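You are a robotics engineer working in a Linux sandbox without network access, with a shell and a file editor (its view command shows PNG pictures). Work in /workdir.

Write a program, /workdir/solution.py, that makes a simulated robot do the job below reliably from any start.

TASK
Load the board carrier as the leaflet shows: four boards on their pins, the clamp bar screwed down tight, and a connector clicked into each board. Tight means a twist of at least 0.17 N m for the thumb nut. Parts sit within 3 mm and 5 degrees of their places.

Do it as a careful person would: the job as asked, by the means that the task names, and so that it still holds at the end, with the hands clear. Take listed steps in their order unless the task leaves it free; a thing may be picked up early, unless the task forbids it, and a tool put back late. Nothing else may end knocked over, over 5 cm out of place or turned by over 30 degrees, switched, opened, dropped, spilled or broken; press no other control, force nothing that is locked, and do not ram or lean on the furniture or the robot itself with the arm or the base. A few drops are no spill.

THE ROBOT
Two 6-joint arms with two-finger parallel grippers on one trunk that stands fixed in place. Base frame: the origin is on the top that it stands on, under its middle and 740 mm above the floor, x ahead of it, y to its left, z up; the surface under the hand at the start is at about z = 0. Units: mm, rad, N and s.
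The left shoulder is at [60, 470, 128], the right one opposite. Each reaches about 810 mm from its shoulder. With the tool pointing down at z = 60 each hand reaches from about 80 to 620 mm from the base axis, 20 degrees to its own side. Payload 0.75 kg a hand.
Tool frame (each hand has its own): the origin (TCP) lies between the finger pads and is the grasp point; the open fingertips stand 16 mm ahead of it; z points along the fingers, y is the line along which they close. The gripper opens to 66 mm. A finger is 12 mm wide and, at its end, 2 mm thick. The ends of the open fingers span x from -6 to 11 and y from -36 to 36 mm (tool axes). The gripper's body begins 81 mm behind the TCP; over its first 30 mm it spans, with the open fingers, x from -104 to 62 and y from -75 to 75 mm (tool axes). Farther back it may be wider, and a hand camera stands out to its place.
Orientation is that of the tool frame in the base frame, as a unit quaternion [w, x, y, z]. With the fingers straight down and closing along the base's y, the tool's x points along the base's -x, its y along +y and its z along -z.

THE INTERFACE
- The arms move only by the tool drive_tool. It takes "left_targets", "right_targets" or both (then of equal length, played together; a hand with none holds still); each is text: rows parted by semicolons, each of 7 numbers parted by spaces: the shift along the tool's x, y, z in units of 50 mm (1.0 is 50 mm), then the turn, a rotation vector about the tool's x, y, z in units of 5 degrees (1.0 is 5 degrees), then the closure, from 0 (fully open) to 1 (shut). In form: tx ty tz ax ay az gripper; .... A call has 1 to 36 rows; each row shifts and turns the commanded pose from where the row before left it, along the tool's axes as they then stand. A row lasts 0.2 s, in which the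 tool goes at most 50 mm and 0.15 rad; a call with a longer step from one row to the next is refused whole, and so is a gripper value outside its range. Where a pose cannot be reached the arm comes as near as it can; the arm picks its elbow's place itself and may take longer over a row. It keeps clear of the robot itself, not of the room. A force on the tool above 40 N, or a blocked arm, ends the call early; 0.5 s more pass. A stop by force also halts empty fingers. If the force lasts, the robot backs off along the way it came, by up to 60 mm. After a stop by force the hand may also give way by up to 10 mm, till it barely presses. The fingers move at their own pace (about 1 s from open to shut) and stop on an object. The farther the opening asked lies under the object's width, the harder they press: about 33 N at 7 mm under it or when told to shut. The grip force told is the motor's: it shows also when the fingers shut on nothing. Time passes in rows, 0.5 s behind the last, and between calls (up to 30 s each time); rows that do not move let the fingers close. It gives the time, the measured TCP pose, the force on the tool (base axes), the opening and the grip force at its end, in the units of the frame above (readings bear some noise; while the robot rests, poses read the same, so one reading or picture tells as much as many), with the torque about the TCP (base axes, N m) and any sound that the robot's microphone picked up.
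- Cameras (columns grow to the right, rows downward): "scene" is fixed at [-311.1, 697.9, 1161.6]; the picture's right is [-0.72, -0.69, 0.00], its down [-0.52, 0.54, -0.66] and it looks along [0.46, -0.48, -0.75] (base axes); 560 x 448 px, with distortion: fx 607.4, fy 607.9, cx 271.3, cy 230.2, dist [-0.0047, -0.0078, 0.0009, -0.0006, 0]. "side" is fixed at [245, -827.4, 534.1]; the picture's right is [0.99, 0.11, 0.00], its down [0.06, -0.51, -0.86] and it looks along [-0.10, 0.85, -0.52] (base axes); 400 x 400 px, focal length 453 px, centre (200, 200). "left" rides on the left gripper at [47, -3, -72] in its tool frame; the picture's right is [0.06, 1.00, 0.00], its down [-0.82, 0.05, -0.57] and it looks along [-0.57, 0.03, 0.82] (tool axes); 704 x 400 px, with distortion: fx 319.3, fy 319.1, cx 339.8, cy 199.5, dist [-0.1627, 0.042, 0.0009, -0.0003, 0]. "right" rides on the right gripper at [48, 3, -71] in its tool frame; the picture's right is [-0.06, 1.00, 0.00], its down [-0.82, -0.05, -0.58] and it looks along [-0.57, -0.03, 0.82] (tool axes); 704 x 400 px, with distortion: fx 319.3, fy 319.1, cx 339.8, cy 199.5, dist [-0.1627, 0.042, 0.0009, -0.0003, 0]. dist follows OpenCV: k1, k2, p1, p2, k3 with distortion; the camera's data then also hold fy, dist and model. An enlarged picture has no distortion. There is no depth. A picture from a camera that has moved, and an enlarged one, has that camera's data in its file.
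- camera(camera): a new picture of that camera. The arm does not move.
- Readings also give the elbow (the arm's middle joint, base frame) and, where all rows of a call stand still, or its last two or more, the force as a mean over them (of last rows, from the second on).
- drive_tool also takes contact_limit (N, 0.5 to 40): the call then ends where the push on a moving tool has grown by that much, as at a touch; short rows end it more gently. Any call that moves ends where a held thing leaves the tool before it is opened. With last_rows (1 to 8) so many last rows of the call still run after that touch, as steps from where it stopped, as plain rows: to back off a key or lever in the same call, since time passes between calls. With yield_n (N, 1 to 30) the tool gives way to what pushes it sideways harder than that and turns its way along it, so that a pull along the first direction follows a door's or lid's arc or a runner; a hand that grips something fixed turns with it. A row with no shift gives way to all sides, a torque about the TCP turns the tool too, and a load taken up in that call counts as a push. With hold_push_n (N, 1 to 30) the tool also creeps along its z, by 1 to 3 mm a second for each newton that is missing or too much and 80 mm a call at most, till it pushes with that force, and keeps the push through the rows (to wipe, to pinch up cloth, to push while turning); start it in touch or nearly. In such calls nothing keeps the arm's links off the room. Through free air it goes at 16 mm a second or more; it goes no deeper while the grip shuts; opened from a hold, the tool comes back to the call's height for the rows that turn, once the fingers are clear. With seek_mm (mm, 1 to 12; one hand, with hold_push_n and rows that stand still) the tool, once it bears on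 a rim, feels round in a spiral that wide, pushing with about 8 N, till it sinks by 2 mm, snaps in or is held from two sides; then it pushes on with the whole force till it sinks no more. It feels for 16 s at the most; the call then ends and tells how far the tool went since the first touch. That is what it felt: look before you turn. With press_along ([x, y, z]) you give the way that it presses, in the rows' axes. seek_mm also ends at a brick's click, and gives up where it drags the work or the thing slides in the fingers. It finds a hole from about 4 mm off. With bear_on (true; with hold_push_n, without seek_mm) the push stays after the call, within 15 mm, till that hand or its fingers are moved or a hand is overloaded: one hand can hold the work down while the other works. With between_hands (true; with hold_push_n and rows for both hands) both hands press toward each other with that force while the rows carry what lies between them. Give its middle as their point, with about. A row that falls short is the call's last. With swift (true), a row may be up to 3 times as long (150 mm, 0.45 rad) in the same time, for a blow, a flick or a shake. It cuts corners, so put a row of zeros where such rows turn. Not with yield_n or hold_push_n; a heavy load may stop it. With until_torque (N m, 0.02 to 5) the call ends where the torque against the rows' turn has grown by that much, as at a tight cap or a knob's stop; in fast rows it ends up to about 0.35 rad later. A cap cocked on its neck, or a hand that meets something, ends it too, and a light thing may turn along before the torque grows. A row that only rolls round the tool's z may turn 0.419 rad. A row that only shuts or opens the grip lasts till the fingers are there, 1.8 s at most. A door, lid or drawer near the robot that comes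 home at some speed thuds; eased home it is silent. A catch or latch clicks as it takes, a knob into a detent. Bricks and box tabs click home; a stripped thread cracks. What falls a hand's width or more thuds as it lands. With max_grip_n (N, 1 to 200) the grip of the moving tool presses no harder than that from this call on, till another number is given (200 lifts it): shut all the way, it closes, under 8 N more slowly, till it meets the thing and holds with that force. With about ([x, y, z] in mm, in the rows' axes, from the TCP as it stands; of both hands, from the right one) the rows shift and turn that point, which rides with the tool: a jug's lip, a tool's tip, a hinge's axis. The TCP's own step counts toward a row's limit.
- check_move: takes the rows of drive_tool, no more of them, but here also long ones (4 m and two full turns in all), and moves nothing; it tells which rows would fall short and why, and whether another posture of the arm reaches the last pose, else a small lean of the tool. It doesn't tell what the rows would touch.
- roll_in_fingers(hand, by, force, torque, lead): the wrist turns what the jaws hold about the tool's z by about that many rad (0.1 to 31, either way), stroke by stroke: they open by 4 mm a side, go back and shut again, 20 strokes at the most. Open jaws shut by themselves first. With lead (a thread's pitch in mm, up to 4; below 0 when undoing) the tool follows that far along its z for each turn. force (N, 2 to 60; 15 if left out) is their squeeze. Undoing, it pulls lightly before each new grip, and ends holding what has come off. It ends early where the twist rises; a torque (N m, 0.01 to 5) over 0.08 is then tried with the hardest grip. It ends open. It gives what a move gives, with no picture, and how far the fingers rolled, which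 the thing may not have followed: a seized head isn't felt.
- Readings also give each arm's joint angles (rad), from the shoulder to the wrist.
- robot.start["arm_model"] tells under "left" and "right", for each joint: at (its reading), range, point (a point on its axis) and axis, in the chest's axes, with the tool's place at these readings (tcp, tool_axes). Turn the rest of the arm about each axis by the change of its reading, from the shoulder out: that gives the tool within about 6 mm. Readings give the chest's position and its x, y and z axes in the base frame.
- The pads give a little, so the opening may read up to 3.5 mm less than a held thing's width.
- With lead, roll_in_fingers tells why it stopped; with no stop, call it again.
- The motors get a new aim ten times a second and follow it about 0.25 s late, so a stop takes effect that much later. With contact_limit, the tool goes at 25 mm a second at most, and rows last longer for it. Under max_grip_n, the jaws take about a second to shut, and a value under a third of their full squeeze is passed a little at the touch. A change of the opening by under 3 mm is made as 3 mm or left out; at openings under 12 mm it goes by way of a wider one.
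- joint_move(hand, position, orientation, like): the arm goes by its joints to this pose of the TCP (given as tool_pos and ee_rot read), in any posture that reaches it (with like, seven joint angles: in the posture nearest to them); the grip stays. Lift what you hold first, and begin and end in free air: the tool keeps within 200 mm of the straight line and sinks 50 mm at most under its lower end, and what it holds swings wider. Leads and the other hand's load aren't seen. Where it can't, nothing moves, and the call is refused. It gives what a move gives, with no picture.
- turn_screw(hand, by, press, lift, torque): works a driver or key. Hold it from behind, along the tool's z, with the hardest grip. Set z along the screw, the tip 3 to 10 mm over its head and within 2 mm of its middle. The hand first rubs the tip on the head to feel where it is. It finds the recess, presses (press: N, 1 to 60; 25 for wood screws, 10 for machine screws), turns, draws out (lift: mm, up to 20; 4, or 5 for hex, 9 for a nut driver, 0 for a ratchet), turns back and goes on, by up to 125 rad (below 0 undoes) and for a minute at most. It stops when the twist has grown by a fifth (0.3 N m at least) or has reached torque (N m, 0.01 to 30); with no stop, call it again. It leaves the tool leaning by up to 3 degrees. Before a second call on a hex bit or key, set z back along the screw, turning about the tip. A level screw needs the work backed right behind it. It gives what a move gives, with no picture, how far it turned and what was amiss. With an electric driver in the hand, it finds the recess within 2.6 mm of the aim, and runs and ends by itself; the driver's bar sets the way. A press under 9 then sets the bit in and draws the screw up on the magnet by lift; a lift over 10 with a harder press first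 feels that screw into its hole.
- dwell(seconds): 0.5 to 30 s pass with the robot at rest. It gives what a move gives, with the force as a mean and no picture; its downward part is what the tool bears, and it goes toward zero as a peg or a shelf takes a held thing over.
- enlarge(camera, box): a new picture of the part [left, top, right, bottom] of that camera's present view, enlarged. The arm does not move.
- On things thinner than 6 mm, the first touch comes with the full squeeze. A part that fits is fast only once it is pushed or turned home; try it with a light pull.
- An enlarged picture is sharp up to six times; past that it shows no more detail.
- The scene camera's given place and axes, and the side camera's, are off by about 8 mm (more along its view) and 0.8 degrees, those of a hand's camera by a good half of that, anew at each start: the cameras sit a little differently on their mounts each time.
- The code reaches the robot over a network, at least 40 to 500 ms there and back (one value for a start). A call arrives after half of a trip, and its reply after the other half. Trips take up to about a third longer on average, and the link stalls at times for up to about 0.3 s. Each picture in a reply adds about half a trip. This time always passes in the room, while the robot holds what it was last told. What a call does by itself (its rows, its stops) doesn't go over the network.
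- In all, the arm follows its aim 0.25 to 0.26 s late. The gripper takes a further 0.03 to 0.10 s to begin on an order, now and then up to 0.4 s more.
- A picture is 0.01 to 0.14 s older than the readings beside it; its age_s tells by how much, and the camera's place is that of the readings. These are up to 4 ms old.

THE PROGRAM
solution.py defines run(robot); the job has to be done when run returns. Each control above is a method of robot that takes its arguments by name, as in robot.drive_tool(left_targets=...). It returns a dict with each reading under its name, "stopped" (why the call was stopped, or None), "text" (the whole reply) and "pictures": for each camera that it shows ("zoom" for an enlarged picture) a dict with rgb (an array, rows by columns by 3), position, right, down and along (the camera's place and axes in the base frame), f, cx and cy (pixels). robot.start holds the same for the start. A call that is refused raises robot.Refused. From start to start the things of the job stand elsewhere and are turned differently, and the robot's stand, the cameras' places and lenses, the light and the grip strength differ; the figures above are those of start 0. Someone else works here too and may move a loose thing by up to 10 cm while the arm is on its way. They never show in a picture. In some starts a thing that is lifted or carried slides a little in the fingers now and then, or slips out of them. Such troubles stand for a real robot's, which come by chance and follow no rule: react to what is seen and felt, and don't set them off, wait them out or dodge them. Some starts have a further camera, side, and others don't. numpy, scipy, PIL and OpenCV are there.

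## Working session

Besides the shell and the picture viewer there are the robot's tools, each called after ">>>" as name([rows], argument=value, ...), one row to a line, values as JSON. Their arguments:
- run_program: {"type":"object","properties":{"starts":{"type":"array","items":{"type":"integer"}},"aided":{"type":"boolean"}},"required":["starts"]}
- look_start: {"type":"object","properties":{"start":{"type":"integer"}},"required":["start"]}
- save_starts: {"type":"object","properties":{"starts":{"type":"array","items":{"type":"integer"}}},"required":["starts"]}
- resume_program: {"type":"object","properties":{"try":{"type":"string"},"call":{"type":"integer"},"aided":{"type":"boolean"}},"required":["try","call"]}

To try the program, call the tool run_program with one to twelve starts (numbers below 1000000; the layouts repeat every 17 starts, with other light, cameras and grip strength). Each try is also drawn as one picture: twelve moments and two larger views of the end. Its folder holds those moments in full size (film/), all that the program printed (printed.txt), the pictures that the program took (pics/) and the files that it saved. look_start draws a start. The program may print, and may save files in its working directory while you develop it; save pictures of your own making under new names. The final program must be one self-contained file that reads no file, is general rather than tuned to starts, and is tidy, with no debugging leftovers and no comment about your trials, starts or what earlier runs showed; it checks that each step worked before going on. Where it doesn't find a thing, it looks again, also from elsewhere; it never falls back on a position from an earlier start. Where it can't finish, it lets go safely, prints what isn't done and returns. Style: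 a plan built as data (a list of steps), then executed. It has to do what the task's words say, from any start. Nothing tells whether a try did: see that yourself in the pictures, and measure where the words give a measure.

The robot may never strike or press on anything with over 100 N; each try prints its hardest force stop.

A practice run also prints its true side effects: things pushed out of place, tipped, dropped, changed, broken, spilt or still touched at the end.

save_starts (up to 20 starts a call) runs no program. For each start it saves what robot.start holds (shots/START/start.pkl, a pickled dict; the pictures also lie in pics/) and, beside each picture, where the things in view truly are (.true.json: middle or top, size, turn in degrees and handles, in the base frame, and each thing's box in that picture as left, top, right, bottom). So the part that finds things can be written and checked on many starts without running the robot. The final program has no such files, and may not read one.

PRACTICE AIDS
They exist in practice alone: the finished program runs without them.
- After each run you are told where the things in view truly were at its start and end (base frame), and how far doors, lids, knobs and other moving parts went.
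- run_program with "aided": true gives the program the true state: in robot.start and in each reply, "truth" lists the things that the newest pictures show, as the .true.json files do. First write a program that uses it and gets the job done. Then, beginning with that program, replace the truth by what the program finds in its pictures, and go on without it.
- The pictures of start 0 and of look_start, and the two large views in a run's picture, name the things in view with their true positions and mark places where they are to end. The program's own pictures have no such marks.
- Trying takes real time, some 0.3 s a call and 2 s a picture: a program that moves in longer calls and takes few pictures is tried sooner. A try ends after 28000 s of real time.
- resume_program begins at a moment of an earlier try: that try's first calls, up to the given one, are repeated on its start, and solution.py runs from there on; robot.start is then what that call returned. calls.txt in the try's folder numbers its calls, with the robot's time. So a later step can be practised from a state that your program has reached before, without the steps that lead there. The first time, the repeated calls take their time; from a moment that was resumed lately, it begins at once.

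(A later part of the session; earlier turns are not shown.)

View /workdir/v/a.png

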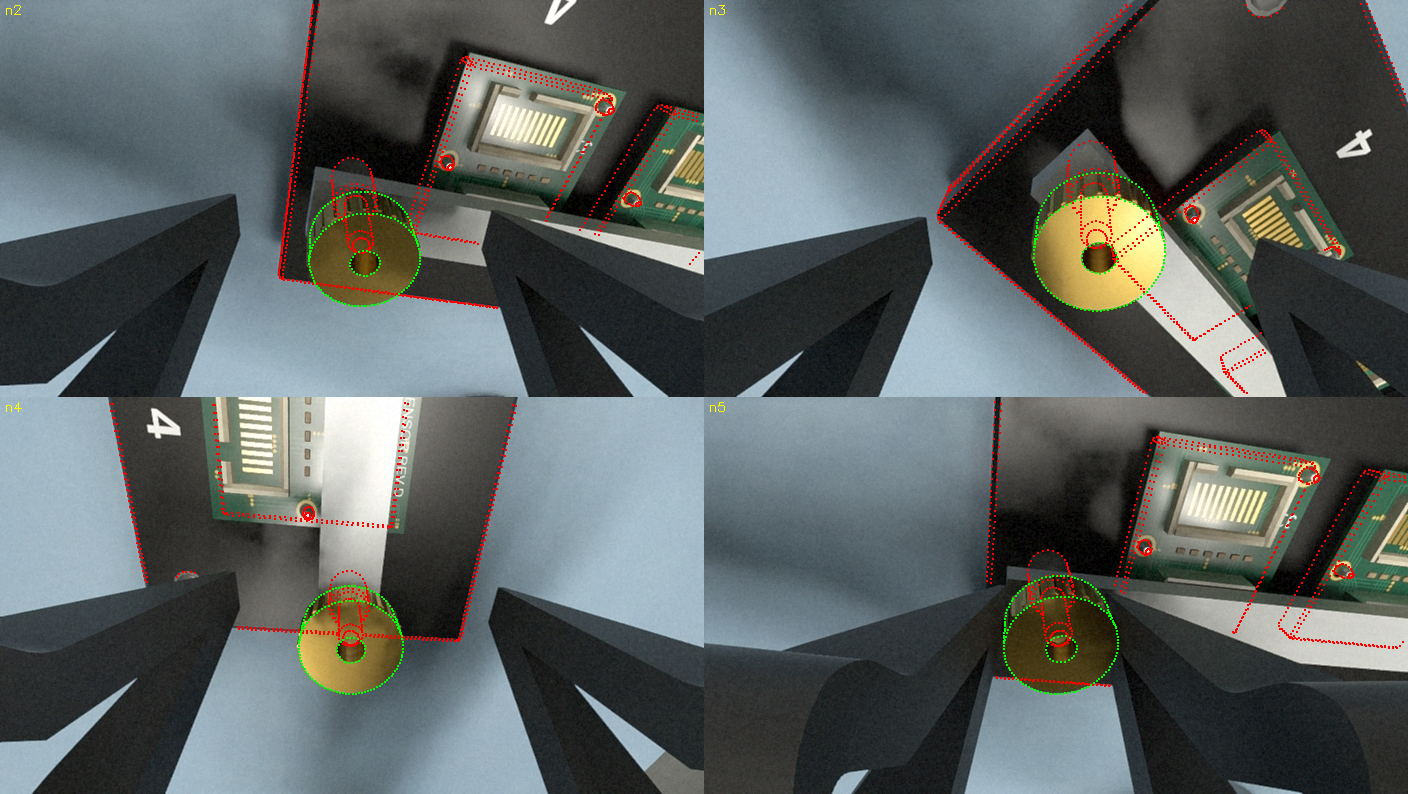

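```bash
cd /workdir && ls && wc -l src/*.py && cat src/a_base.py src/b_shape.py
```

```text
__pycache__
dev.py
g_board.pkl
g_car.pkl
g_car0.pkl
geo_poses.pkl
gfit.py
off.py
old
pics
plot.py
runs
shots
solution.py
src
start0
t1.py
t2.py
t3.py
t4.py
t5.py
tile.py
v
xarm.py
   93 src/a_base.py
  114 src/b_shape.py
  183 src/c_view.py
  145 src/d_parts.py
   55 src/e_kin.py
  189 src/f_hand.py
  151 src/g_bench.py
  131 src/h_map.py
  172 src/i_find.py
  102 src/j_plan.py
  125 src/k_skills.py
 1460 total
import itertools

import cv2
import numpy as np
from scipy.optimize import least_squares
from scipy.spatial import ConvexHull
from scipy.spatial.transform import Rotation

UP = np.array([0, 0, 1.0])
DOWNWARD = np.diag([-1.0, 1, -1])


class Setback(Exception):
    """A step did not come out as it should."""


class NoWay(Setback):
    """A hand cannot get to where it is wanted."""


# ---------------------------------------------------------------- poses (4 x 4, mm)

def pose(xyz=(0, 0, 0), yaw=0.0, turn=None):
    """A pose from a place and either a yaw in degrees or a rotation matrix."""
    T = np.eye(4)
    T[:3, :3] = spin([0, 0, np.radians(yaw)]) if turn is None else turn
    T[:3, 3] = xyz
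    return T


def spin(vector):
    return cv2.Rodrigues(np.asarray(vector, float))[0]


def spin_vector(R):
    return Rotation.from_matrix(R).as_rotvec()


def inverse(T):
    return pose(-T[:3, :3].T @ T[:3, 3], turn=T[:3, :3].T)


def apply(T, points):
    return np.asarray(points, float) @ T[:3, :3].T + T[:3, 3]


def twist(step):
    """The pose of a small step: three shifts and a rotation vector."""
    return pose(step[:3], turn=spin(step[3:]))


def untwist(T):
    return np.r_[T[:3, 3], spin_vector(T[:3, :3])]


def yaw_of(T):
    return np.degrees(np.arctan2(T[1, 0], T[0, 0]))


def tilt_of(T):
    return np.degrees(np.arccos(np.clip(T[2, 2], -1, 1)))


def wrap(degrees):
    return (degrees + 180) % 360 - 180


def norm(v, axis=None):
    return np.linalg.norm(v, axis=axis)


def spread(shift, turn):
    """Standard deviations of a pose, from mm and degrees."""
    return np.r_[np.broadcast_to(shift, 3), np.radians(np.broadcast_to(turn, 3))]


def raised(T, mm):
    return pose(mm * UP) @ T


def turned(T, yaw):
    """The pose turned about the vertical through its own origin."""
    return pose(T[:3, 3], turn=spin(np.radians(yaw) * UP) @ T[:3, :3])


def apart(A, B):
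    """The shift and the turn, in base axes, that lead from one pose to another."""
    return np.r_[B[:3, 3] - A[:3, 3], spin_vector(B[:3, :3] @ A[:3, :3].T)]


def nudged(T, step):
    """The pose shifted and turned about its own origin, in base axes."""
    return pose(T[:3, 3] + step[:3], turn=spin(step[3:]) @ T[:3, :3])


# ---------------------------------------------------------------- shapes

def block(x, y, z, bevel=0.0):
    """Corners of a box with the given spans and bevelled edges."""
    return np.array([[x[i] + bevel * (1 - 2 * i) * (axis != 0), y[j] + bevel * (1 - 2 * j) * (axis != 1),
                      z[k] + bevel * (1 - 2 * k) * (axis != 2)]
                     for i in (0, 1) for j in (0, 1) for k in (0, 1) for axis in range(3 if bevel else 1)], float)


def ring(x, y, z, radius, sides=24):
    a = np.arange(sides) * 2 * np.pi / sides
    return np.c_[x + radius * np.cos(a), y + radius * np.sin(a), np.full(sides, float(z))]


def rod(x, y, *levels, sides=24):
    """Corners of an upright round solid from (height, radius) pairs."""
    return np.vstack([ring(x, y, z, radius, sides) for z, radius in levels])


def edge_rows(a, b, n1, n2, step):
    """Points along an edge, each with the edge's direction, its two faces' normals and its length."""
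    length = norm(b - a)
    count = max(1, int(round(length / step)))
    points = a + (np.arange(count)[:, None] + 0.5) / count * (b - a)
    return np.c_[points, np.tile(np.r_[(b - a) / length, n1, n2, length / count], (count, 1))]


class Shape:
    """Convex solids and flat marks, as points along their edges and as things that hide or block."""

    def __init__(self, solids=(), marks=(), step=2.0):
        self.solids, self.planes, rows = list(solids), [], [np.zeros((0, 13))]
        for corners in solids:
            hull = ConvexHull(corners)
            self.planes.append(np.unique(hull.equations.round(4), axis=0))
            for i, face in enumerate(hull.simplices):
                for k, j in enumerate(hull.neighbors[i]):
                    n1, n2 = hull.equations[i, :3], hull.equations[j, :3]
                    if j > i and n1 @ n2 < 0.9999:
                        rows.append(edge_rows(*corners[np.delete(face, k)], n1, n2, step))
        for loop in marks:
            rows += [edge_rows(a, b, UP, UP, step) for a, b in zip(loop, np.roll(loop, -1, axis=0))]
        self.rows = np.vstack(rows)

    @property
    def corners(self):
        return np.vstack(self.solids)

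    def moved(self, T):
        shape, R = Shape(), T[:3, :3]
        shape.solids = [apply(T, s) for s in self.solids]
        shape.planes = [np.c_[p[:, :3] @ R.T, p[:, 3] - p[:, :3] @ R.T @ T[:3, 3]] for p in self.planes]
        shape.rows = np.c_[apply(T, self.rows[:, :3]),
                           (self.rows[:, 3:12].reshape(-1, 3) @ R.T).reshape(-1, 9), self.rows[:, 12]]
        return shape

    def __add__(self, other):
        shape = Shape()
        shape.solids, shape.planes = self.solids + other.solids, self.planes + other.planes
        shape.rows = np.vstack([self.rows, other.rows])
        return shape

    def hides(self, eye, points, grow=-0.1):
        """Which of the points lie behind or inside a solid, as seen from the eye."""
        hidden = np.zeros(len(points), bool)
        rays = points - eye
        unit = rays / norm(rays, 1)[:, None]
        for corners, planes in zip(self.solids, self.planes):
            middle = corners.mean(0) - eye
            radius = norm(corners - eye - middle, 1).max() + abs(grow)
            near = np.flatnonzero(middle @ middle - (unit @ middle) ** 2 < radius ** 2)
            rate = rays[near] @ planes[:, :3].T
            rate[np.abs(rate) < 1e-9] = 1e-9
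            at = (grow - planes[:, 3] - planes[:, :3] @ eye) / rate
            enter = np.where(rate < 0, at, 0).max(1, initial=0)
            hidden[near] |= enter < np.where(rate > 0, at, 1).min(1, initial=1)
        return hidden

    def edges(self, eye):
        """The edge points that show from the eye, as rows of point, direction and length."""
        rows = self.rows
        rays = eye - rows[:, :3]
        faces = [(rays * rows[:, k:k + 3]).sum(1) > 0 for k in (6, 9)]
        bend = (rows[:, 6:9] * rows[:, 9:12]).sum(1)
        rounded = (bend > 0.9) & (bend < 0.9999)
        rows = rows[np.where(rounded, faces[0] ^ faces[1], faces[0] | faces[1])]
        return rows[~self.hides(eye, rows[:, :3])][:, [0, 1, 2, 3, 4, 5, 12]]


class Bulk:
    """A shape made ready for quick questions about room."""

    def __init__(self, shape):
        self.planes = shape.planes
        self.points = np.vstack([shape.rows[:, :3], shape.corners])
        self.low, self.high = (np.array([pick(s, 0) for s in shape.solids]) for pick in (np.min, np.max))

    def distance(self, points, most):
        """How near the points come to the solids, up to the given distance."""
        points = points[np.all((points > self.low.min(0) - most) & (points < self.high.max(0) + most), 1)]
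        if len(points):
            near = np.all((self.low < points.max(0) + most) & (self.high > points.min(0) - most), 1)
            for k in np.flatnonzero(near):
                box = np.maximum(self.low[k] - points, points - self.high[k]).max(1)
                close = box < most
                faces = (points[close] @ self.planes[k][:, :3].T + self.planes[k][:, 3]).max(1)
                most = np.maximum(faces, box[close]).min(initial=most)
        return most

    def gap(self, other, T, most):
        """The gap to another bulk at the pose T, up to the given width."""
        return other.distance(apply(inverse(T), self.points), self.distance(apply(T, other.points), most))
```

```bash
cd /workdir && cat src/c_view.py src/d_parts.py
```

```text
# ---------------------------------------------------------------- pictures

class View:
    """One picture with its lens, its camera's pose and the solids that may hide things in it."""

    def __init__(self, picture):
        self.rgb = picture["rgb"].astype(np.float32)
        self.size = np.array(self.rgb.shape[1::-1])
        self.focal = np.array([picture["f"], picture.get("fy", picture["f"])])
        self.centre = np.array([picture["cx"], picture["cy"]]) - 0.5
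        self.dist = np.array(picture.get("dist", np.zeros(5)), float)
        axes = np.array([picture["right"], picture["down"], picture["along"]]).T
        self.told = pose(picture["position"], turn=Rotation.from_matrix(axes).as_matrix())
        self.tone = cv2.GaussianBlur(np.sqrt(self.rgb + 12) * 16, (0, 0), 0.7)
        self.camera, self.screen, self.maps = self.told, Shape(), {}

    @property
    def eye(self):
        return self.camera[:3, 3]

    def depth(self, points):
        return (points - self.eye) @ self.camera[:3, 2]

    def project(self, points):
        local = (points - self.eye) @ self.camera[:3, :3]
        depth = np.maximum(local[..., 2], 1e-3)
        x, y = np.clip(local[..., 0] / depth, -3, 3), np.clip(local[..., 1] / depth, -3, 3)
        k1, k2, p1, p2 = self.dist[:4]
        r = x * x + y * y
        s = 1 + k1 * r + k2 * r * r
        bent = np.stack([x * s + 2 * p1 * x * y + p2 * (r + 2 * x * x),
                         y * s + p1 * (r + 2 * y * y) + 2 * p2 * x * y], -1)
        return bent * self.focal + self.centre

    def inside(self, pixels, margin=2):
        return np.all((pixels > margin) & (pixels < self.size - 1 - margin), axis=-1)

    def shows(self, points, grow=0.0):
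        shown = self.inside(self.project(points), 3) & (self.depth(points) > 20)
        shown[shown] = ~self.screen.hides(self.eye, points[shown], grow)
        return shown

    def sample(self, image, pixels):
        return cv2.remap(image, pixels.astype(np.float32), None, cv2.INTER_LINEAR, borderMode=cv2.BORDER_REPLICATE)

    def edges(self, shape, T):
        """The shape's edge points that show in this picture, in the shape's frame."""
        rows = shape.edges(apply(inverse(T), self.eye))
        return rows[self.shows(apply(T, rows[:, :3]))]

    def across(self, rows, T):
        """Pixels of edge points, their unit normals, and the pixels per mm along the edge."""
        pixels = self.project(apply(T, rows[:, :3]))
        along = (self.project(apply(T, rows[:, :3] + 0.1 * rows[:, 3:6])) - pixels) * 10
        scale = np.maximum(norm(along, 1), 1e-6)
        return pixels, along[:, ::-1] * [-1, 1] / scale[:, None], scale

    def steps(self, pixels, normals, reach):
        """Strength of the picture's steps at whole-pixel offsets along the normals."""
        offsets = np.arange(-reach - 2, reach + 3)
        line = pixels[:, None] + normals[:, None] * offsets[:, None]
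        side = (normals[:, ::-1] * [1.5, -1.5])[:, None]
        tone = sum(self.sample(self.tone, line + k * side) for k in (-1, 0, 1)) / 3
        return norm(tone[:, 2:] - tone[:, :-2], 2) / np.sqrt(3)

    def match(self, pixels, normals, reach):
        """For each edge point, the offset in pixels to the step that suits it best, and its strength."""
        power = self.steps(pixels, normals, reach)
        before, mid, after = power[:, :-2], power[:, 1:-1], power[:, 2:]
        peak = (mid > before) & (mid >= after)
        offsets = np.arange(-reach, reach + 1) + np.where(
            peak, 0.5 * (before - after) / np.minimum(before - 2 * mid + after, -1e-6), 0)
        merit = peak * mid / (mid + 25) * np.exp(-0.5 * (offsets / (0.6 * reach)) ** 2)
        pick = np.arange(len(pixels)), merit.argmax(1)
        return offsets[pick], (mid * peak)[pick]

    def edge_maps(self, shrink):
        """How sure an edge lies near each pixel of the shrunk picture, for eight directions of its normal."""
        if shrink not in self.maps:
            tone = cv2.resize(self.tone, None, fx=1 / shrink, fy=1 / shrink, interpolation=cv2.INTER_AREA)
            tone = cv2.GaussianBlur(tone, (0, 0), 0.7)
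            gx, gy = (cv2.Sobel(tone, -1, *d, ksize=3) / 4 for d in ((1, 0), (0, 1)))
            xx, xy, yy = (gx * gx).mean(2), (gx * gy).mean(2), (gy * gy).mean(2)
            maps = []
            for angle in np.arange(8) * np.pi / 8:
                c, s = np.cos(angle), np.sin(angle)
                power = c * c * xx + 2 * c * s * xy + s * s * yy
                sure = ((power / (xx + yy + 1e-3)) ** 3 * power / (power + 64)).astype(np.float32)
                sure = cv2.GaussianBlur(cv2.dilate(sure, np.ones((3, 3), np.uint8)), (0, 0), 1)
                maps.append(sure - 0.5 * cv2.blur(sure, (19, 19)))
            self.maps[shrink] = maps
        return self.maps[shrink]

    def search(self, shape, guesses, reach_mm, grain_mm, keep, normal=None):
        """The poses that suit the picture best, from the guesses slid across the normal or the line of sight."""
        best, shown = [], None
        for T in guesses:
            if shown is None or norm(apart(shown, T)[3:]) > 0.25:
                rows, shown = self.edges(shape, T), T
                rows = rows[::1 + len(rows) // 300]
            pixels, normals, scale = self.across(rows, T)
            ok = self.inside(pixels)
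            if ok.sum() < 12:
                continue
            centre = apply(T, rows[ok, :3].mean(0))
            if not best:
                per_mm = self.focal[0] / self.depth(centre)
                shrink = max(1, round(grain_mm * per_mm))
                reach = int(np.clip(reach_mm * per_mm / shrink, 2, 90))
                maps = [cv2.copyMakeBorder(m, *[reach + 1] * 4, cv2.BORDER_CONSTANT) for m in self.edge_maps(shrink)]
            bins = np.round(np.arctan2(normals[:, 1], normals[:, 0]) * 8 / np.pi).astype(int) % 8
            weights = (rows[:, 6] * scale)[ok]
            score = np.zeros((2 * reach + 1, 2 * reach + 1), np.float32)
            for (x, y), b, w in zip(((pixels[ok] + 0.5) / shrink).astype(int) + 1, bins[ok], weights / weights.sum()):
                score += np.float32(w) * maps[b][y:y + 2 * reach + 1, x:x + 2 * reach + 1]
            slope = (self.project(centre + np.eye(3)) - self.project(centre)).T / shrink
            slope = np.vstack([slope, centre - self.eye if normal is None else normal])
            for _ in range(2):
                y, x = np.unravel_index(score.argmax(), score.shape)
                best.append((score[y, x], pose(np.linalg.solve(slope, [x - reach, y - reach, 0])) @ T))
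                score[max(y - 3, 0):y + 4, max(x - 3, 0):x + 4] = -1
        best.sort(key=lambda item: -item[0])
        return [T for _, T in best[:keep]]


class Fit:
    """A shape's pose, what the edges alone tell of it, and the share and length of edges found and looked for."""

    def __init__(self, T, information=np.zeros((6, 6)), found=0.0, length=0.0):
        self.T, self.information, self.found, self.length = T, information, found, length


def fit_edges(views, shape, guess, doubt, reach_mm=(2, 1.2, 0.7, 0.5), start=None):
    """Pull a shape's edges onto the steps in pictures; doubt is the guess's spread in the shape's own axes."""
    T, prior = guess if start is None else start, np.diag(doubt ** -2.0)
    for stage, mm in enumerate(reach_mm):
        if stage in (0, len(reach_mm) - 2):
            shown = [(view, view.edges(shape, T)) for view in views]
        parts = []
        for view, rows in shown:
            if len(rows) < 12:
                continue
            points = apply(T, rows[:, :3])
            per_mm = view.focal[0] / np.median(view.depth(points))
            reach = int(np.clip(round(mm * per_mm), 2, 30))
            pixels, normals, scale = view.across(rows, T)
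            offsets, power = view.match(pixels, normals, reach)
            slope = np.stack([((view.project(points + 0.1 * T[:3, k]) - pixels) * normals).sum(1) * 10
                              for k in range(3)], 1)
            seen = rows[:, 6] * np.minimum(1, scale / per_mm)
            sigma = np.hypot(0.35, 0.06 * per_mm)
            parts.append(np.c_[slope, np.cross(rows[:, :3], slope), offsets, power ** 2 / (power ** 2 + 36),
                               seen, np.full(len(rows), sigma), np.full(len(rows), max(0.3 * reach, 1.5 * sigma))])
        if not parts:
            return Fit(T)
        data = np.vstack(parts)
        J, (offsets, strength, seen, sigma, width) = data[:, :6], data[:, 6:].T
        off, step = untwist(inverse(guess) @ T), np.zeros(6)
        for _ in range(5):
            agree = strength / (1 + ((offsets - J @ step) / width) ** 2) ** 2
            weight = agree * seen / 6 / np.maximum(sigma, width / 1.5) ** 2
            information = J.T @ (J * weight[:, None])
            step = np.linalg.solve(information + prior, J.T @ (weight * offsets) - prior @ off)
        T = T @ twist(step)
    found = (strength * seen * (np.abs(offsets - J @ step) < 2.2 * sigma)).sum() / seen.sum()
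    return Fit(T, information, found, seen.sum())


def best_fit(view, shape, guesses, doubt, reach_mm, grain_mm=0.7, keep=4, normal=None):
    """Search round the guesses, fit the likeliest poses, and try the best one a little nearer and farther."""
    fits = [(Fit(guesses[0]), None)]
    reaches = [mm for mm in (4 * grain_mm, 2.5 * grain_mm, 1.5 * grain_mm) if mm > 0.8] + [0.7, 0.5]
    for start in view.search(shape, guesses, reach_mm, grain_mm, keep, normal):
        guess = min(guesses, key=lambda T: norm(apart(T, start)[3:]) + 1e-4 * norm(apart(T, start)[:3]))
        fits.append((fit_edges([view], shape, guess, doubt, reaches, start), guess))
    best, guess = max(fits, key=lambda item: item[0].found)
    if best.found < 0.25:
        return best
    ray = apply(best.T, view.edges(shape, best.T)[:, :3].mean(0)) - view.eye
    return max([best] + [fit_edges([view], shape, guess, doubt, reaches[-3:], pose(share * ray) @ best.T)
                         for share in (-0.02, 0.02)], key=lambda fit: fit.found)


# ---------------------------------------------------------------- the gripper and the parts

FULL_OPENING = 66.0
PAD_TOP, SPACER_TOP, BAR_LEVEL, STUD_TOP = 32.1, 42.9, 42.5, 63.0
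PADS = (-90, -30, 30, 90)
PINS = ((-18, -23), (18, -1))
STUDS = ((-132, 12), (132, 12))
SOCKET = (0, -14, 1.6)


def finger_corners(opening, side, grow=0.0):
    corners = np.array([[8.1, 0, 14.5], [-1.8, 0, 14.6], [8.1, 1.7, 14.5], [-1.8, 1.7, 14.6],
                        [20.1, 4.8, -40.8], [17.9, 24.9, -36.2], [-23.9, 6.3, -44.6], [-23.9, 26, -44.6]])
    corners += grow * np.sign(corners - [3, 1, 0])
    return (corners + [0, opening / 2, 0]) * [1, side, 1]


def knuckle_corners(opening, side):
    corners = np.vstack([rod(16, -50.7, (6, 11), (27, 11), sides=10)[:, [0, 2, 1]], block((-25, 15), (4, 27), (-81, -44))])
    return (corners + [0, opening / 2, 0]) * [1, side, 1]


def finger_outline(opening):
    """The edges of the fingers that stand out against the bench in the hand's own camera."""
    shape, facing = Shape(), np.array([0.6, 0, -0.8])
    for side in (-1, 1):
        c = finger_corners(opening, side)
        shape.rows = np.vstack([shape.rows] + [edge_rows(c[a], c[b], facing, facing, 1.0)
                                               for a, b in ((2, 5), (0, 1), (0, 2), (1, 6))])
    return shape


def finger_screen(opening):
    """What the fingers hide from the hand's own camera."""
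    return Shape([solid for side in (-1, 1)
                  for solid in (finger_corners(opening, side, 0.6), knuckle_corners(opening, side))], step=100)


def gripper_bulk(opening):
    """The room that a gripper takes, with its camera and wrist."""
    tips = [(block((-6, 9), (0, 2), (15, 16)) + [0, opening / 2, 0]) * [1, side, 1] for side in (-1, 1)]
    fingers = [np.vstack([finger_corners(opening, side), tip]) for side, tip in zip((-1, 1), tips)]
    body = [block((-104, 62), (-75, 75), (-115, -81)), block((-115, 70), (-60, 60), (-215, -115)),
            block((25, 70), (-24, 24), (-90, -60))] + [knuckle_corners(opening, side) for side in (-1, 1)]
    return Shape(fingers, step=4) + Shape(body, step=10)


def robot_bulk():
    """The trunk and the feet of the arms."""
    pole = np.vstack([ring(0, 0, 60, 42, 8), ring(-150, 0, 500, 42, 8)])
    feet = [rod(60, y, (0, r), (z, r), sides=8) for y in (-470, 470) for z, r in ((25, 120), (170, 75))]
    return Shape([rod(0, 0, (0, 60), (45, 60), sides=12), pole] + feet, step=12)


def leaflet_bulk(half_width):
    """A standing leaflet, with room to spare; the middle of its front foot is the origin, x points back."""
    section = ((-8, 0), (205, 0), (92, 278), (110, 278))
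    return Shape([np.array([[x, y, z] for x, z in section for y in (-half_width, half_width)], float)], step=12)


class Kind:
    """What is known of a kind of part: its edges, the room it takes and how it may be held.

    A grip is the point between the pads, the axis along which they close, the width there and
    how far ahead of the TCP that point lies. The part looks the same after each of its turns.
    It lies at its level over the bench, and meets its seat so far above it as its entry says.
    Its sag is how much lower than meant it may hang while it is carried.
    """

    def __init__(self, name, shape, bulk, grips=(), turns=(0,), level=0.0, entry=0.0, sag=4.0):
        self.name, self.shape, self.bulk = name, shape, Shape(bulk, step=4)
        self.grips, self.turns, self.level, self.entry, self.sag = grips, turns, level, entry, sag
        self.outline = 0.6 * shape.edges(np.array([100, 100, 300.0]))[:, 6].sum()


def make_carrier():
    plate = [block((-150, 150), (-55, 55), (2, 8), 0.9), block((-150, 150), (-55, 55), (8, 24), 1.4)]
    pads = [block((x - 20.55, x + 20.55), (-25.55, 23.55), (23.2, PAD_TOP), 0.8) for x in PADS]
    pins = [rod(x + a, b, (PAD_TOP, 1.5), (34.9, 1.5), (37.1, 0.7), sides=16) for x in PADS for a, b in PINS]
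    spacers = [rod(x, y, (24, 6), (SPACER_TOP - 0.8, 6), (SPACER_TOP, 5.2)) for x, y in STUDS]
    studs = [rod(x, y, (SPACER_TOP, 3.05), (61.5, 3.05), (STUD_TOP, 2)) for x, y in STUDS]
    shape = Shape(plate + pads + pins + spacers + studs, [ring(x, -40, 24, 5) for x in (-135, 135)], 1.5)
    bulk = [block((-150, 150), (-55, 55), (0, 24))]
    bulk += [block((x - 20.5, x + 20.5), (-25.5, 23.5), (24, PAD_TOP)) for x in PADS]
    bulk += [rod(x, y, (24, r), (z, r), sides=8) for x, y in STUDS for z, r in ((SPACER_TOP, 6), (STUD_TOP, 3.2))]
    return Kind("carrier", shape, bulk)


def make_board():
    plate, can = block((-22, 22), (-27, 27), (0, 1.65)), block((-13, 13), (4, 20), (1, 10.65), 0.6)
    walls = [block(x, y, (1.65, 5.6)) for x, y in (
        ((-14.4, -12.3), (-22.4, -5.6)), ((12.3, 14.4), (-22.4, -5.6)), ((-14.4, 14.4), (-7.7, -5.6)),
        ((-14.4, 3), (-22.4, -20.3)), ((7.2, 14.4), (-22.4, -20.3)))]
    chips = [block((-19.6, -13.6), (8, 16), (1.65, 2.35)), block((15.5, 19.5), (11, 17), (1.65, 2.3))]
    holes = [ring(x, y, 1.65, r) for x, y in PINS for r in (1.9, 2.95)]
    bulk = [plate, block((-13, 13), (4, 20), (0, 10.7)), block((-14.4, 14.4), (-22.4, -5.6), (0, 5.6))]
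    grips = [((0, -8, 0.8), 0, 44, 10.5), ((0, 0, 0.8), 1, 54, 10.5)]
    return Kind("board", Shape([plate, can] + walls + chips, holes, 1.0), bulk, grips, level=12, entry=5)


def make_bar():
    body = block((-145, 145), (-8, 8), (2, 10))
    shape = Shape([body], [ring(x, 0, 10, 3.5) for x, _ in STUDS], 1.5)
    return Kind("bar", shape, [body], [((0, 0, 6), 1, 16, 8)], (0, 180), level=12,
                entry=STUD_TOP - 2 - BAR_LEVEL, sag=22)


def make_nut():
    body = rod(0, 0, (4, 12), (14, 12), sides=48)
    bulk = [rod(0, 0, (0, 7), (4, 12), (14, 12), sides=12)]
    return Kind("nut", Shape([body], [ring(0, 0, 14, 3.27)], 1.0), bulk, [((0, 0, 9), 1, 24, 9.5)],
                range(0, 360, 30), entry=STUD_TOP - 10 - BAR_LEVEL)


def make_connector():
    body, key = block((-12, 12), (-6, 6), (0, 14), 0.8), block((3.5, 6.5), (-8.3, -5.5), (0.1, 4.7))
    flex, head = block((-10.5, -0.5), (-0.1, 0.1), (13, 32)), block((-10.5, -0.5), (-1.75, 1.75), (31.3, 37.8))
    plates = block((-12.1, 12.1), (-5.6, 5.6), (0.3, 5.8))
    bulk = [block((-12, 12), (-6, 6), (0, 14)), key, block((-10.5, -0.5), (-2, 2), (14, 38))]
    grips = [((0, 0, 10), 1, 12, 11.5), ((0, 0, 10), 0, 24, 11.5)]
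    return Kind("connector", Shape([body, key, flex, head, plates], step=0.7), bulk, grips, entry=4)


CARRIER, BOARD, BAR, NUT, CONNECTOR = make_carrier(), make_board(), make_bar(), make_nut(), make_connector()


class Thing:
    """A part and where it is: on the bench, or at a pose of its own on the carrier or in a hand."""

    def __init__(self, kind, T):
        self.kind = kind
        self.put(T)

    def put(self, T, parent=None):
        self.parent, self.local = parent, T if parent is None else inverse(parent.T) @ T

    @property
    def T(self):
        return self.local if self.parent is None else self.parent.T @ self.local

    @property
    def corners(self):
        return apply(self.T, self.kind.bulk.corners)
```

```bash
cd /workdir && cat src/e_kin.py src/f_hand.py
```

```text
# ---------------------------------------------------------------- kinematics

class Linkage:
    """An arm's six joints, rebuilt at zero angles from the robot's own description."""

    def __init__(self, start, hand):
        model = start["arm_model"][hand]
        used = [j for j, axis in enumerate(model["axis"]) if norm(axis) > 0.5]
        self.used, self.limits = used, np.array(model["range"])[used]
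        points, axes, at = (np.array(model[key], float)[used] for key in ("point", "axis", "at"))
        self.sense = np.sign(axes[0, 2])
        self.base = points[1] + [0, 0, start["chest position"][2]]
        upper = spin(-axes[1] * at[1]) @ (points[2] - points[1])
        outward = spin([0, 0, self.sense * at[0]])[:, 0]
        self.upper = np.array([upper @ outward, 0, upper[2]])
        self.fore = norm(points[4] - points[2])
        self.tool = norm(np.array(model["tcp"]) - points[4])
        self.crook = np.arctan2(self.upper[0], self.upper[2])

    def frames(self, q):
        """Places and axes of the joints, and the tool's pose."""
        R, at, points, axes = np.eye(3), self.base, [], []
        roll, pitch = np.array([0, 0, self.sense]), np.array([0, 1.0, 0])
        links = (None, self.upper, [0, 0, self.fore], None, None, [0, 0, self.tool])
        for angle, axis, link in zip(q, (roll, pitch, pitch, roll, pitch, roll), links):
            points.append(at)
            axes.append(R @ axis)
            R = R @ spin(axis * angle)
            at = at if link is None else at + R @ link
        return np.array(points), np.array(axes), pose(at, turn=R)

    def forward(self, q):
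        return self.frames(q)[2]

    def jacobian(self, q, point=None):
        points, axes, T = self.frames(q)
        return np.vstack([np.cross(axes, (T[:3, 3] if point is None else point) - points).T, axes.T])

    def solve(self, T):
        """The elbow-up angles for a tool pose, or None where it is beyond reach."""
        wrist = T[:3, 3] - self.tool * T[:3, 2] - self.base
        upper, span = norm(self.upper), norm(wrist)
        fold = (span ** 2 - upper ** 2 - self.fore ** 2) / (2 * upper * self.fore)
        if abs(fold) > 1:
            return None
        fold = np.arccos(fold)
        heading = np.arctan2(wrist[1], wrist[0])
        lean = np.arctan2(norm(wrist[:2]), wrist[2]) - np.arctan2(self.fore * np.sin(fold),
                                                                  upper + self.fore * np.cos(fold))
        W = (spin([0, 0, heading]) @ spin([0, lean + fold, 0])).T @ T[:3, :3]
        return np.array([self.sense * heading, lean - self.crook, fold + self.crook,
                         self.sense * np.arctan2(W[1, 2], W[0, 2]), np.arccos(np.clip(W[2, 2], -1, 1)),
                         self.sense * np.arctan2(W[2, 1], -W[2, 0])])



# ---------------------------------------------------------------- a hand and its camera

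class Hand:
    """One arm. Its poses are true ones: the readings, mended by the joints' offsets and the tool's skew."""

    def __init__(self, robot, name):
        self.robot, self.name, self.linkage = robot, name, Linkage(robot.start, name)
        self.offsets, self.skew, self.closure = np.zeros(6), np.zeros(3), 0.0
        self.read(robot.start)
        self.aim, self.aim_known = self.linkage.forward(self.angles), False
        self.plain = View(robot.start["pictures"][name])
        self.told_mount = self.mount = inverse(self.aim) @ self.plain.told

    def read(self, reply):
        """Take in the readings; the tool's place is told more finely than the angles, and sharpens them."""
        angles = np.array(reply[self.name + "_joint angles"])[self.linkage.used]
        J = self.linkage.jacobian(angles)[:3]
        miss = reply[self.name + "_tool_pos"] - self.linkage.forward(angles)[:3, 3]
        self.angles = angles + np.linalg.solve(J.T @ J + 1e5 * np.eye(6), J.T @ miss)
        self.opening, self.reply = reply[self.name + "_opening"], reply

    def forward(self, angles):
        return self.linkage.forward(angles + self.offsets) @ pose(turn=spin(self.skew))

    @property
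    def T(self):
        return self.forward(self.angles)

    @property
    def push(self):
        """The force with which the tool bears down, friction and all."""
        return self.reply[self.name + "_wrist_force"][2]

    def solve(self, T, fold=0.3):
        """The readings at which the tool has this pose, or None; the elbow keeps at least that fold."""
        angles = self.linkage.solve(T @ pose(turn=spin(-self.skew)))
        if angles is not None:
            angles = angles - self.offsets
            angles[5] = np.radians(wrap(np.degrees(angles[5])))
            room = np.minimum(angles - self.linkage.limits[:, 0], self.linkage.limits[:, 1] - angles)
            if room.min() > 0.08 and angles[2] > self.linkage.crook + fold and angles[4] > 0.3:
                return angles
        return None

    def aim_for(self, T):
        angles = self.solve(T, 0.15)
        if angles is None:
            raise Setback(f"the {self.name} hand does not reach there")
        return self.linkage.forward(angles)

    def play(self, aims, **options):
        """Run through commanded poses, one row each."""
        for first in range(0, len(aims), 36):
            rows = []
            for aim in aims[first:first + 36]:
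                step, self.aim = untwist(inverse(self.aim) @ aim), aim
                rows.append(" ".join(f"{v:.6f}" for v in (*step[:3] / 50, *np.degrees(step[3:]) / 5, self.closure)))
            self.read(self.robot.drive_tool(**{self.name + "_targets": "; ".join(rows)}, **options))
            lag = apart(self.linkage.forward(self.angles), self.aim)
            if self.reply["stopped"] or "hold_push_n" in options or norm(lag[:3]) > 45 or norm(lag[3:]) > 0.15:
                self.forget_aim()
                if self.reply["stopped"] and not options:
                    raise Setback(f"the {self.name} hand was stopped: {self.reply['stopped']}")
                return

    def forget_aim(self):
        self.aim, self.aim_known = self.linkage.forward(self.angles), False

    def renew_aim(self):
        """After a call that chose its own way, set the commanded pose outright."""
        if not self.aim_known:
            self.aim = raised(self.linkage.forward(self.angles), 3)
            x, y, z, w = Rotation.from_matrix(self.aim[:3, :3]).as_quat()
            try:
                self.read(self.robot.joint_move(hand=self.name, position=list(self.aim[:3, 3]),
                                                orientation=[w, x, y, z], like=self.reply[self.name + "_joint angles"]))
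                self.aim_known = True
            except self.robot.Refused:
                self.forget_aim()

    def shift(self, by, step=3.0, turn=(0, 0, 0), sway=(), **options):
        """Move the commanded pose in short rows; sway is a list of offsets laid over them."""
        count = max(1, int(np.ceil(max(norm(by) / step, norm(turn) / 0.05))), len(sway))
        sway = list(sway) + [np.zeros(3)] * (count - len(sway))
        aims = [nudged(self.aim, np.r_[by, turn] * (k + 1) / count + np.r_[sway[k], 0, 0, 0]) for k in range(count)]
        if self.linkage.solve(aims[-1]) is None:
            raise Setback(f"the {self.name} hand does not reach there")
        self.play(aims, **options)

    def press(self, newtons, steps=((0,) * 6,) * 2, **options):
        """Push straight down with that force while the commanded pose runs through the given offsets."""
        down = -self.aim[2, :3]
        self.play([nudged(self.aim, np.asarray(step, float)) for step in steps], hold_push_n=newtons,
                  press_along=[float(v) for v in down], **options)

    def open_to(self, opening, **options):
        self.closure = float(np.clip(1 - opening / FULL_OPENING, 0, 1))
        self.play([self.aim], **options)

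    def bearing(self, point):
        return np.degrees(np.arctan2(*(point - self.linkage.base)[1::-1]))

    def across(self, T):
        """The bearing square to a pose's x that lies nearer to the arm's own."""
        return min((yaw_of(T) - 90, yaw_of(T) + 90), key=lambda yaw: abs(wrap(yaw - self.bearing(T[:3, 3]))))

    def sideways(self):
        """The way the tool goes when only the first joint turns."""
        way = np.cross(UP, self.aim[:3, 3] - self.linkage.base)
        return way / norm(way)

    def miss(self, goal, point=(0, 0, 0)):
        return apply(goal, point) - apply(self.T, point)

    def rise(self, mm, step=4.0):
        """Lift the tool straight up by about that much, whatever friction holds it back."""
        goal = raised(self.T, mm)
        self.shift((mm + 4) * UP, step)
        for _ in range(3):
            if self.miss(goal)[2] > 2:
                self.shift((self.miss(goal)[2] + 1) * UP, step)

    def face(self, goal, within):
        """Turn the tool to the goal's axes, to within so many degrees about each base axis."""
        for _ in range(4):
            if np.all(np.abs(np.degrees(apart(self.T, goal)[3:])) < within):
                break
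            turn = apart(self.linkage.forward(self.angles), self.aim_for(pose(self.T[:3, 3], turn=goal[:3, :3])))
            self.shift(turn[:3], turn=turn[3:])

    def glide(self, goal, point=(0, 0, 0), within=0.5, over=1.0):
        """Bring a point of the tool down onto its goal in ever shorter steps, so that friction holds steady.

        The first joint has no part in going down; a fading sway leaves it in the middle of its play.
        """
        for _ in range(16):
            miss = self.miss(goal, point)
            aside, above = norm(miss[:2]), -miss[2]
            if aside < within and -1 < above < over:
                return True
            if above < -1:
                self.rise(4 - above)
                continue
            drop = 0.6 * above if aside < max(within, 0.3 * above) else 0.3 * above
            side = self.sideways()
            sway = [side * mm for mm in np.repeat([3, -2.5, 2, -1.6, 1.2, -0.7, 0], 2)]
            self.shift(np.r_[0.8 * miss[:2], -drop - 0.4 * (above > 1)], max(0.7, drop / 5),
                       sway=sway if abs(miss @ side) > 0.7 * within and above > 0 else ())
        return norm(self.miss(goal, point)) < within + 1

    def snap(self, around=None, margin=3.0):
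        """A picture from the hand's camera, enlarged round the given points if there are any."""
        if around is None:
            picture = self.robot.camera(camera=self.name)["pictures"][self.name]
        else:
            self.plain.camera = self.T @ self.mount
            pixels = self.plain.project(around)
            grow = margin * self.plain.focal[0] / max(self.plain.depth(around).min(), 40)
            low, high = pixels.min(0) - grow, pixels.max(0) + grow
            half = np.maximum((high - low) / 2, self.plain.size / 12)
            middle = np.clip((low + high) / 2, self.plain.size / 12, self.plain.size * 11 / 12)
            box = np.r_[np.maximum(middle - half, 0), np.minimum(middle + half, self.plain.size)]
            picture = self.robot.enlarge(camera=self.name, box=[int(v) for v in box])["pictures"]["zoom"]
        view = View(picture)
        view.hand, view.opening = self, self.opening
        view.angles = self.linkage.solve(view.told @ inverse(self.told_mount))
        self.locate(view)
        return view

    def locate(self, view):
        """Give a picture the camera pose that the present offsets and mount imply."""
        view.tool = self.forward(view.angles)
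        view.camera = view.tool @ self.mount
        view.screen = view.fingers = finger_screen(view.opening).moved(view.tool)

    def find_mount(self, views):
        """Find how the camera sits on the hand from where the open fingers show."""
        outline, fits = finger_outline(FULL_OPENING), []
        for view in views:
            view.camera, view.screen = self.told_mount, Shape()
            guesses = [pose(self.told_mount[:3, 2] * mm) for mm in sorted(range(-18, 19, 3), key=abs)]
            fits.append(best_fit(view, outline, guesses, spread(8, 0.5), 18, 0.4))
        best = max(fit.found for fit in fits)
        if best < 0.6:
            raise Setback(f"the {self.name} camera does not show the fingers")
        error = np.median([untwist(fit.T) for fit in fits if fit.found > best - 0.1], axis=0)
        self.mount = inverse(twist(error)) @ self.told_mount
```

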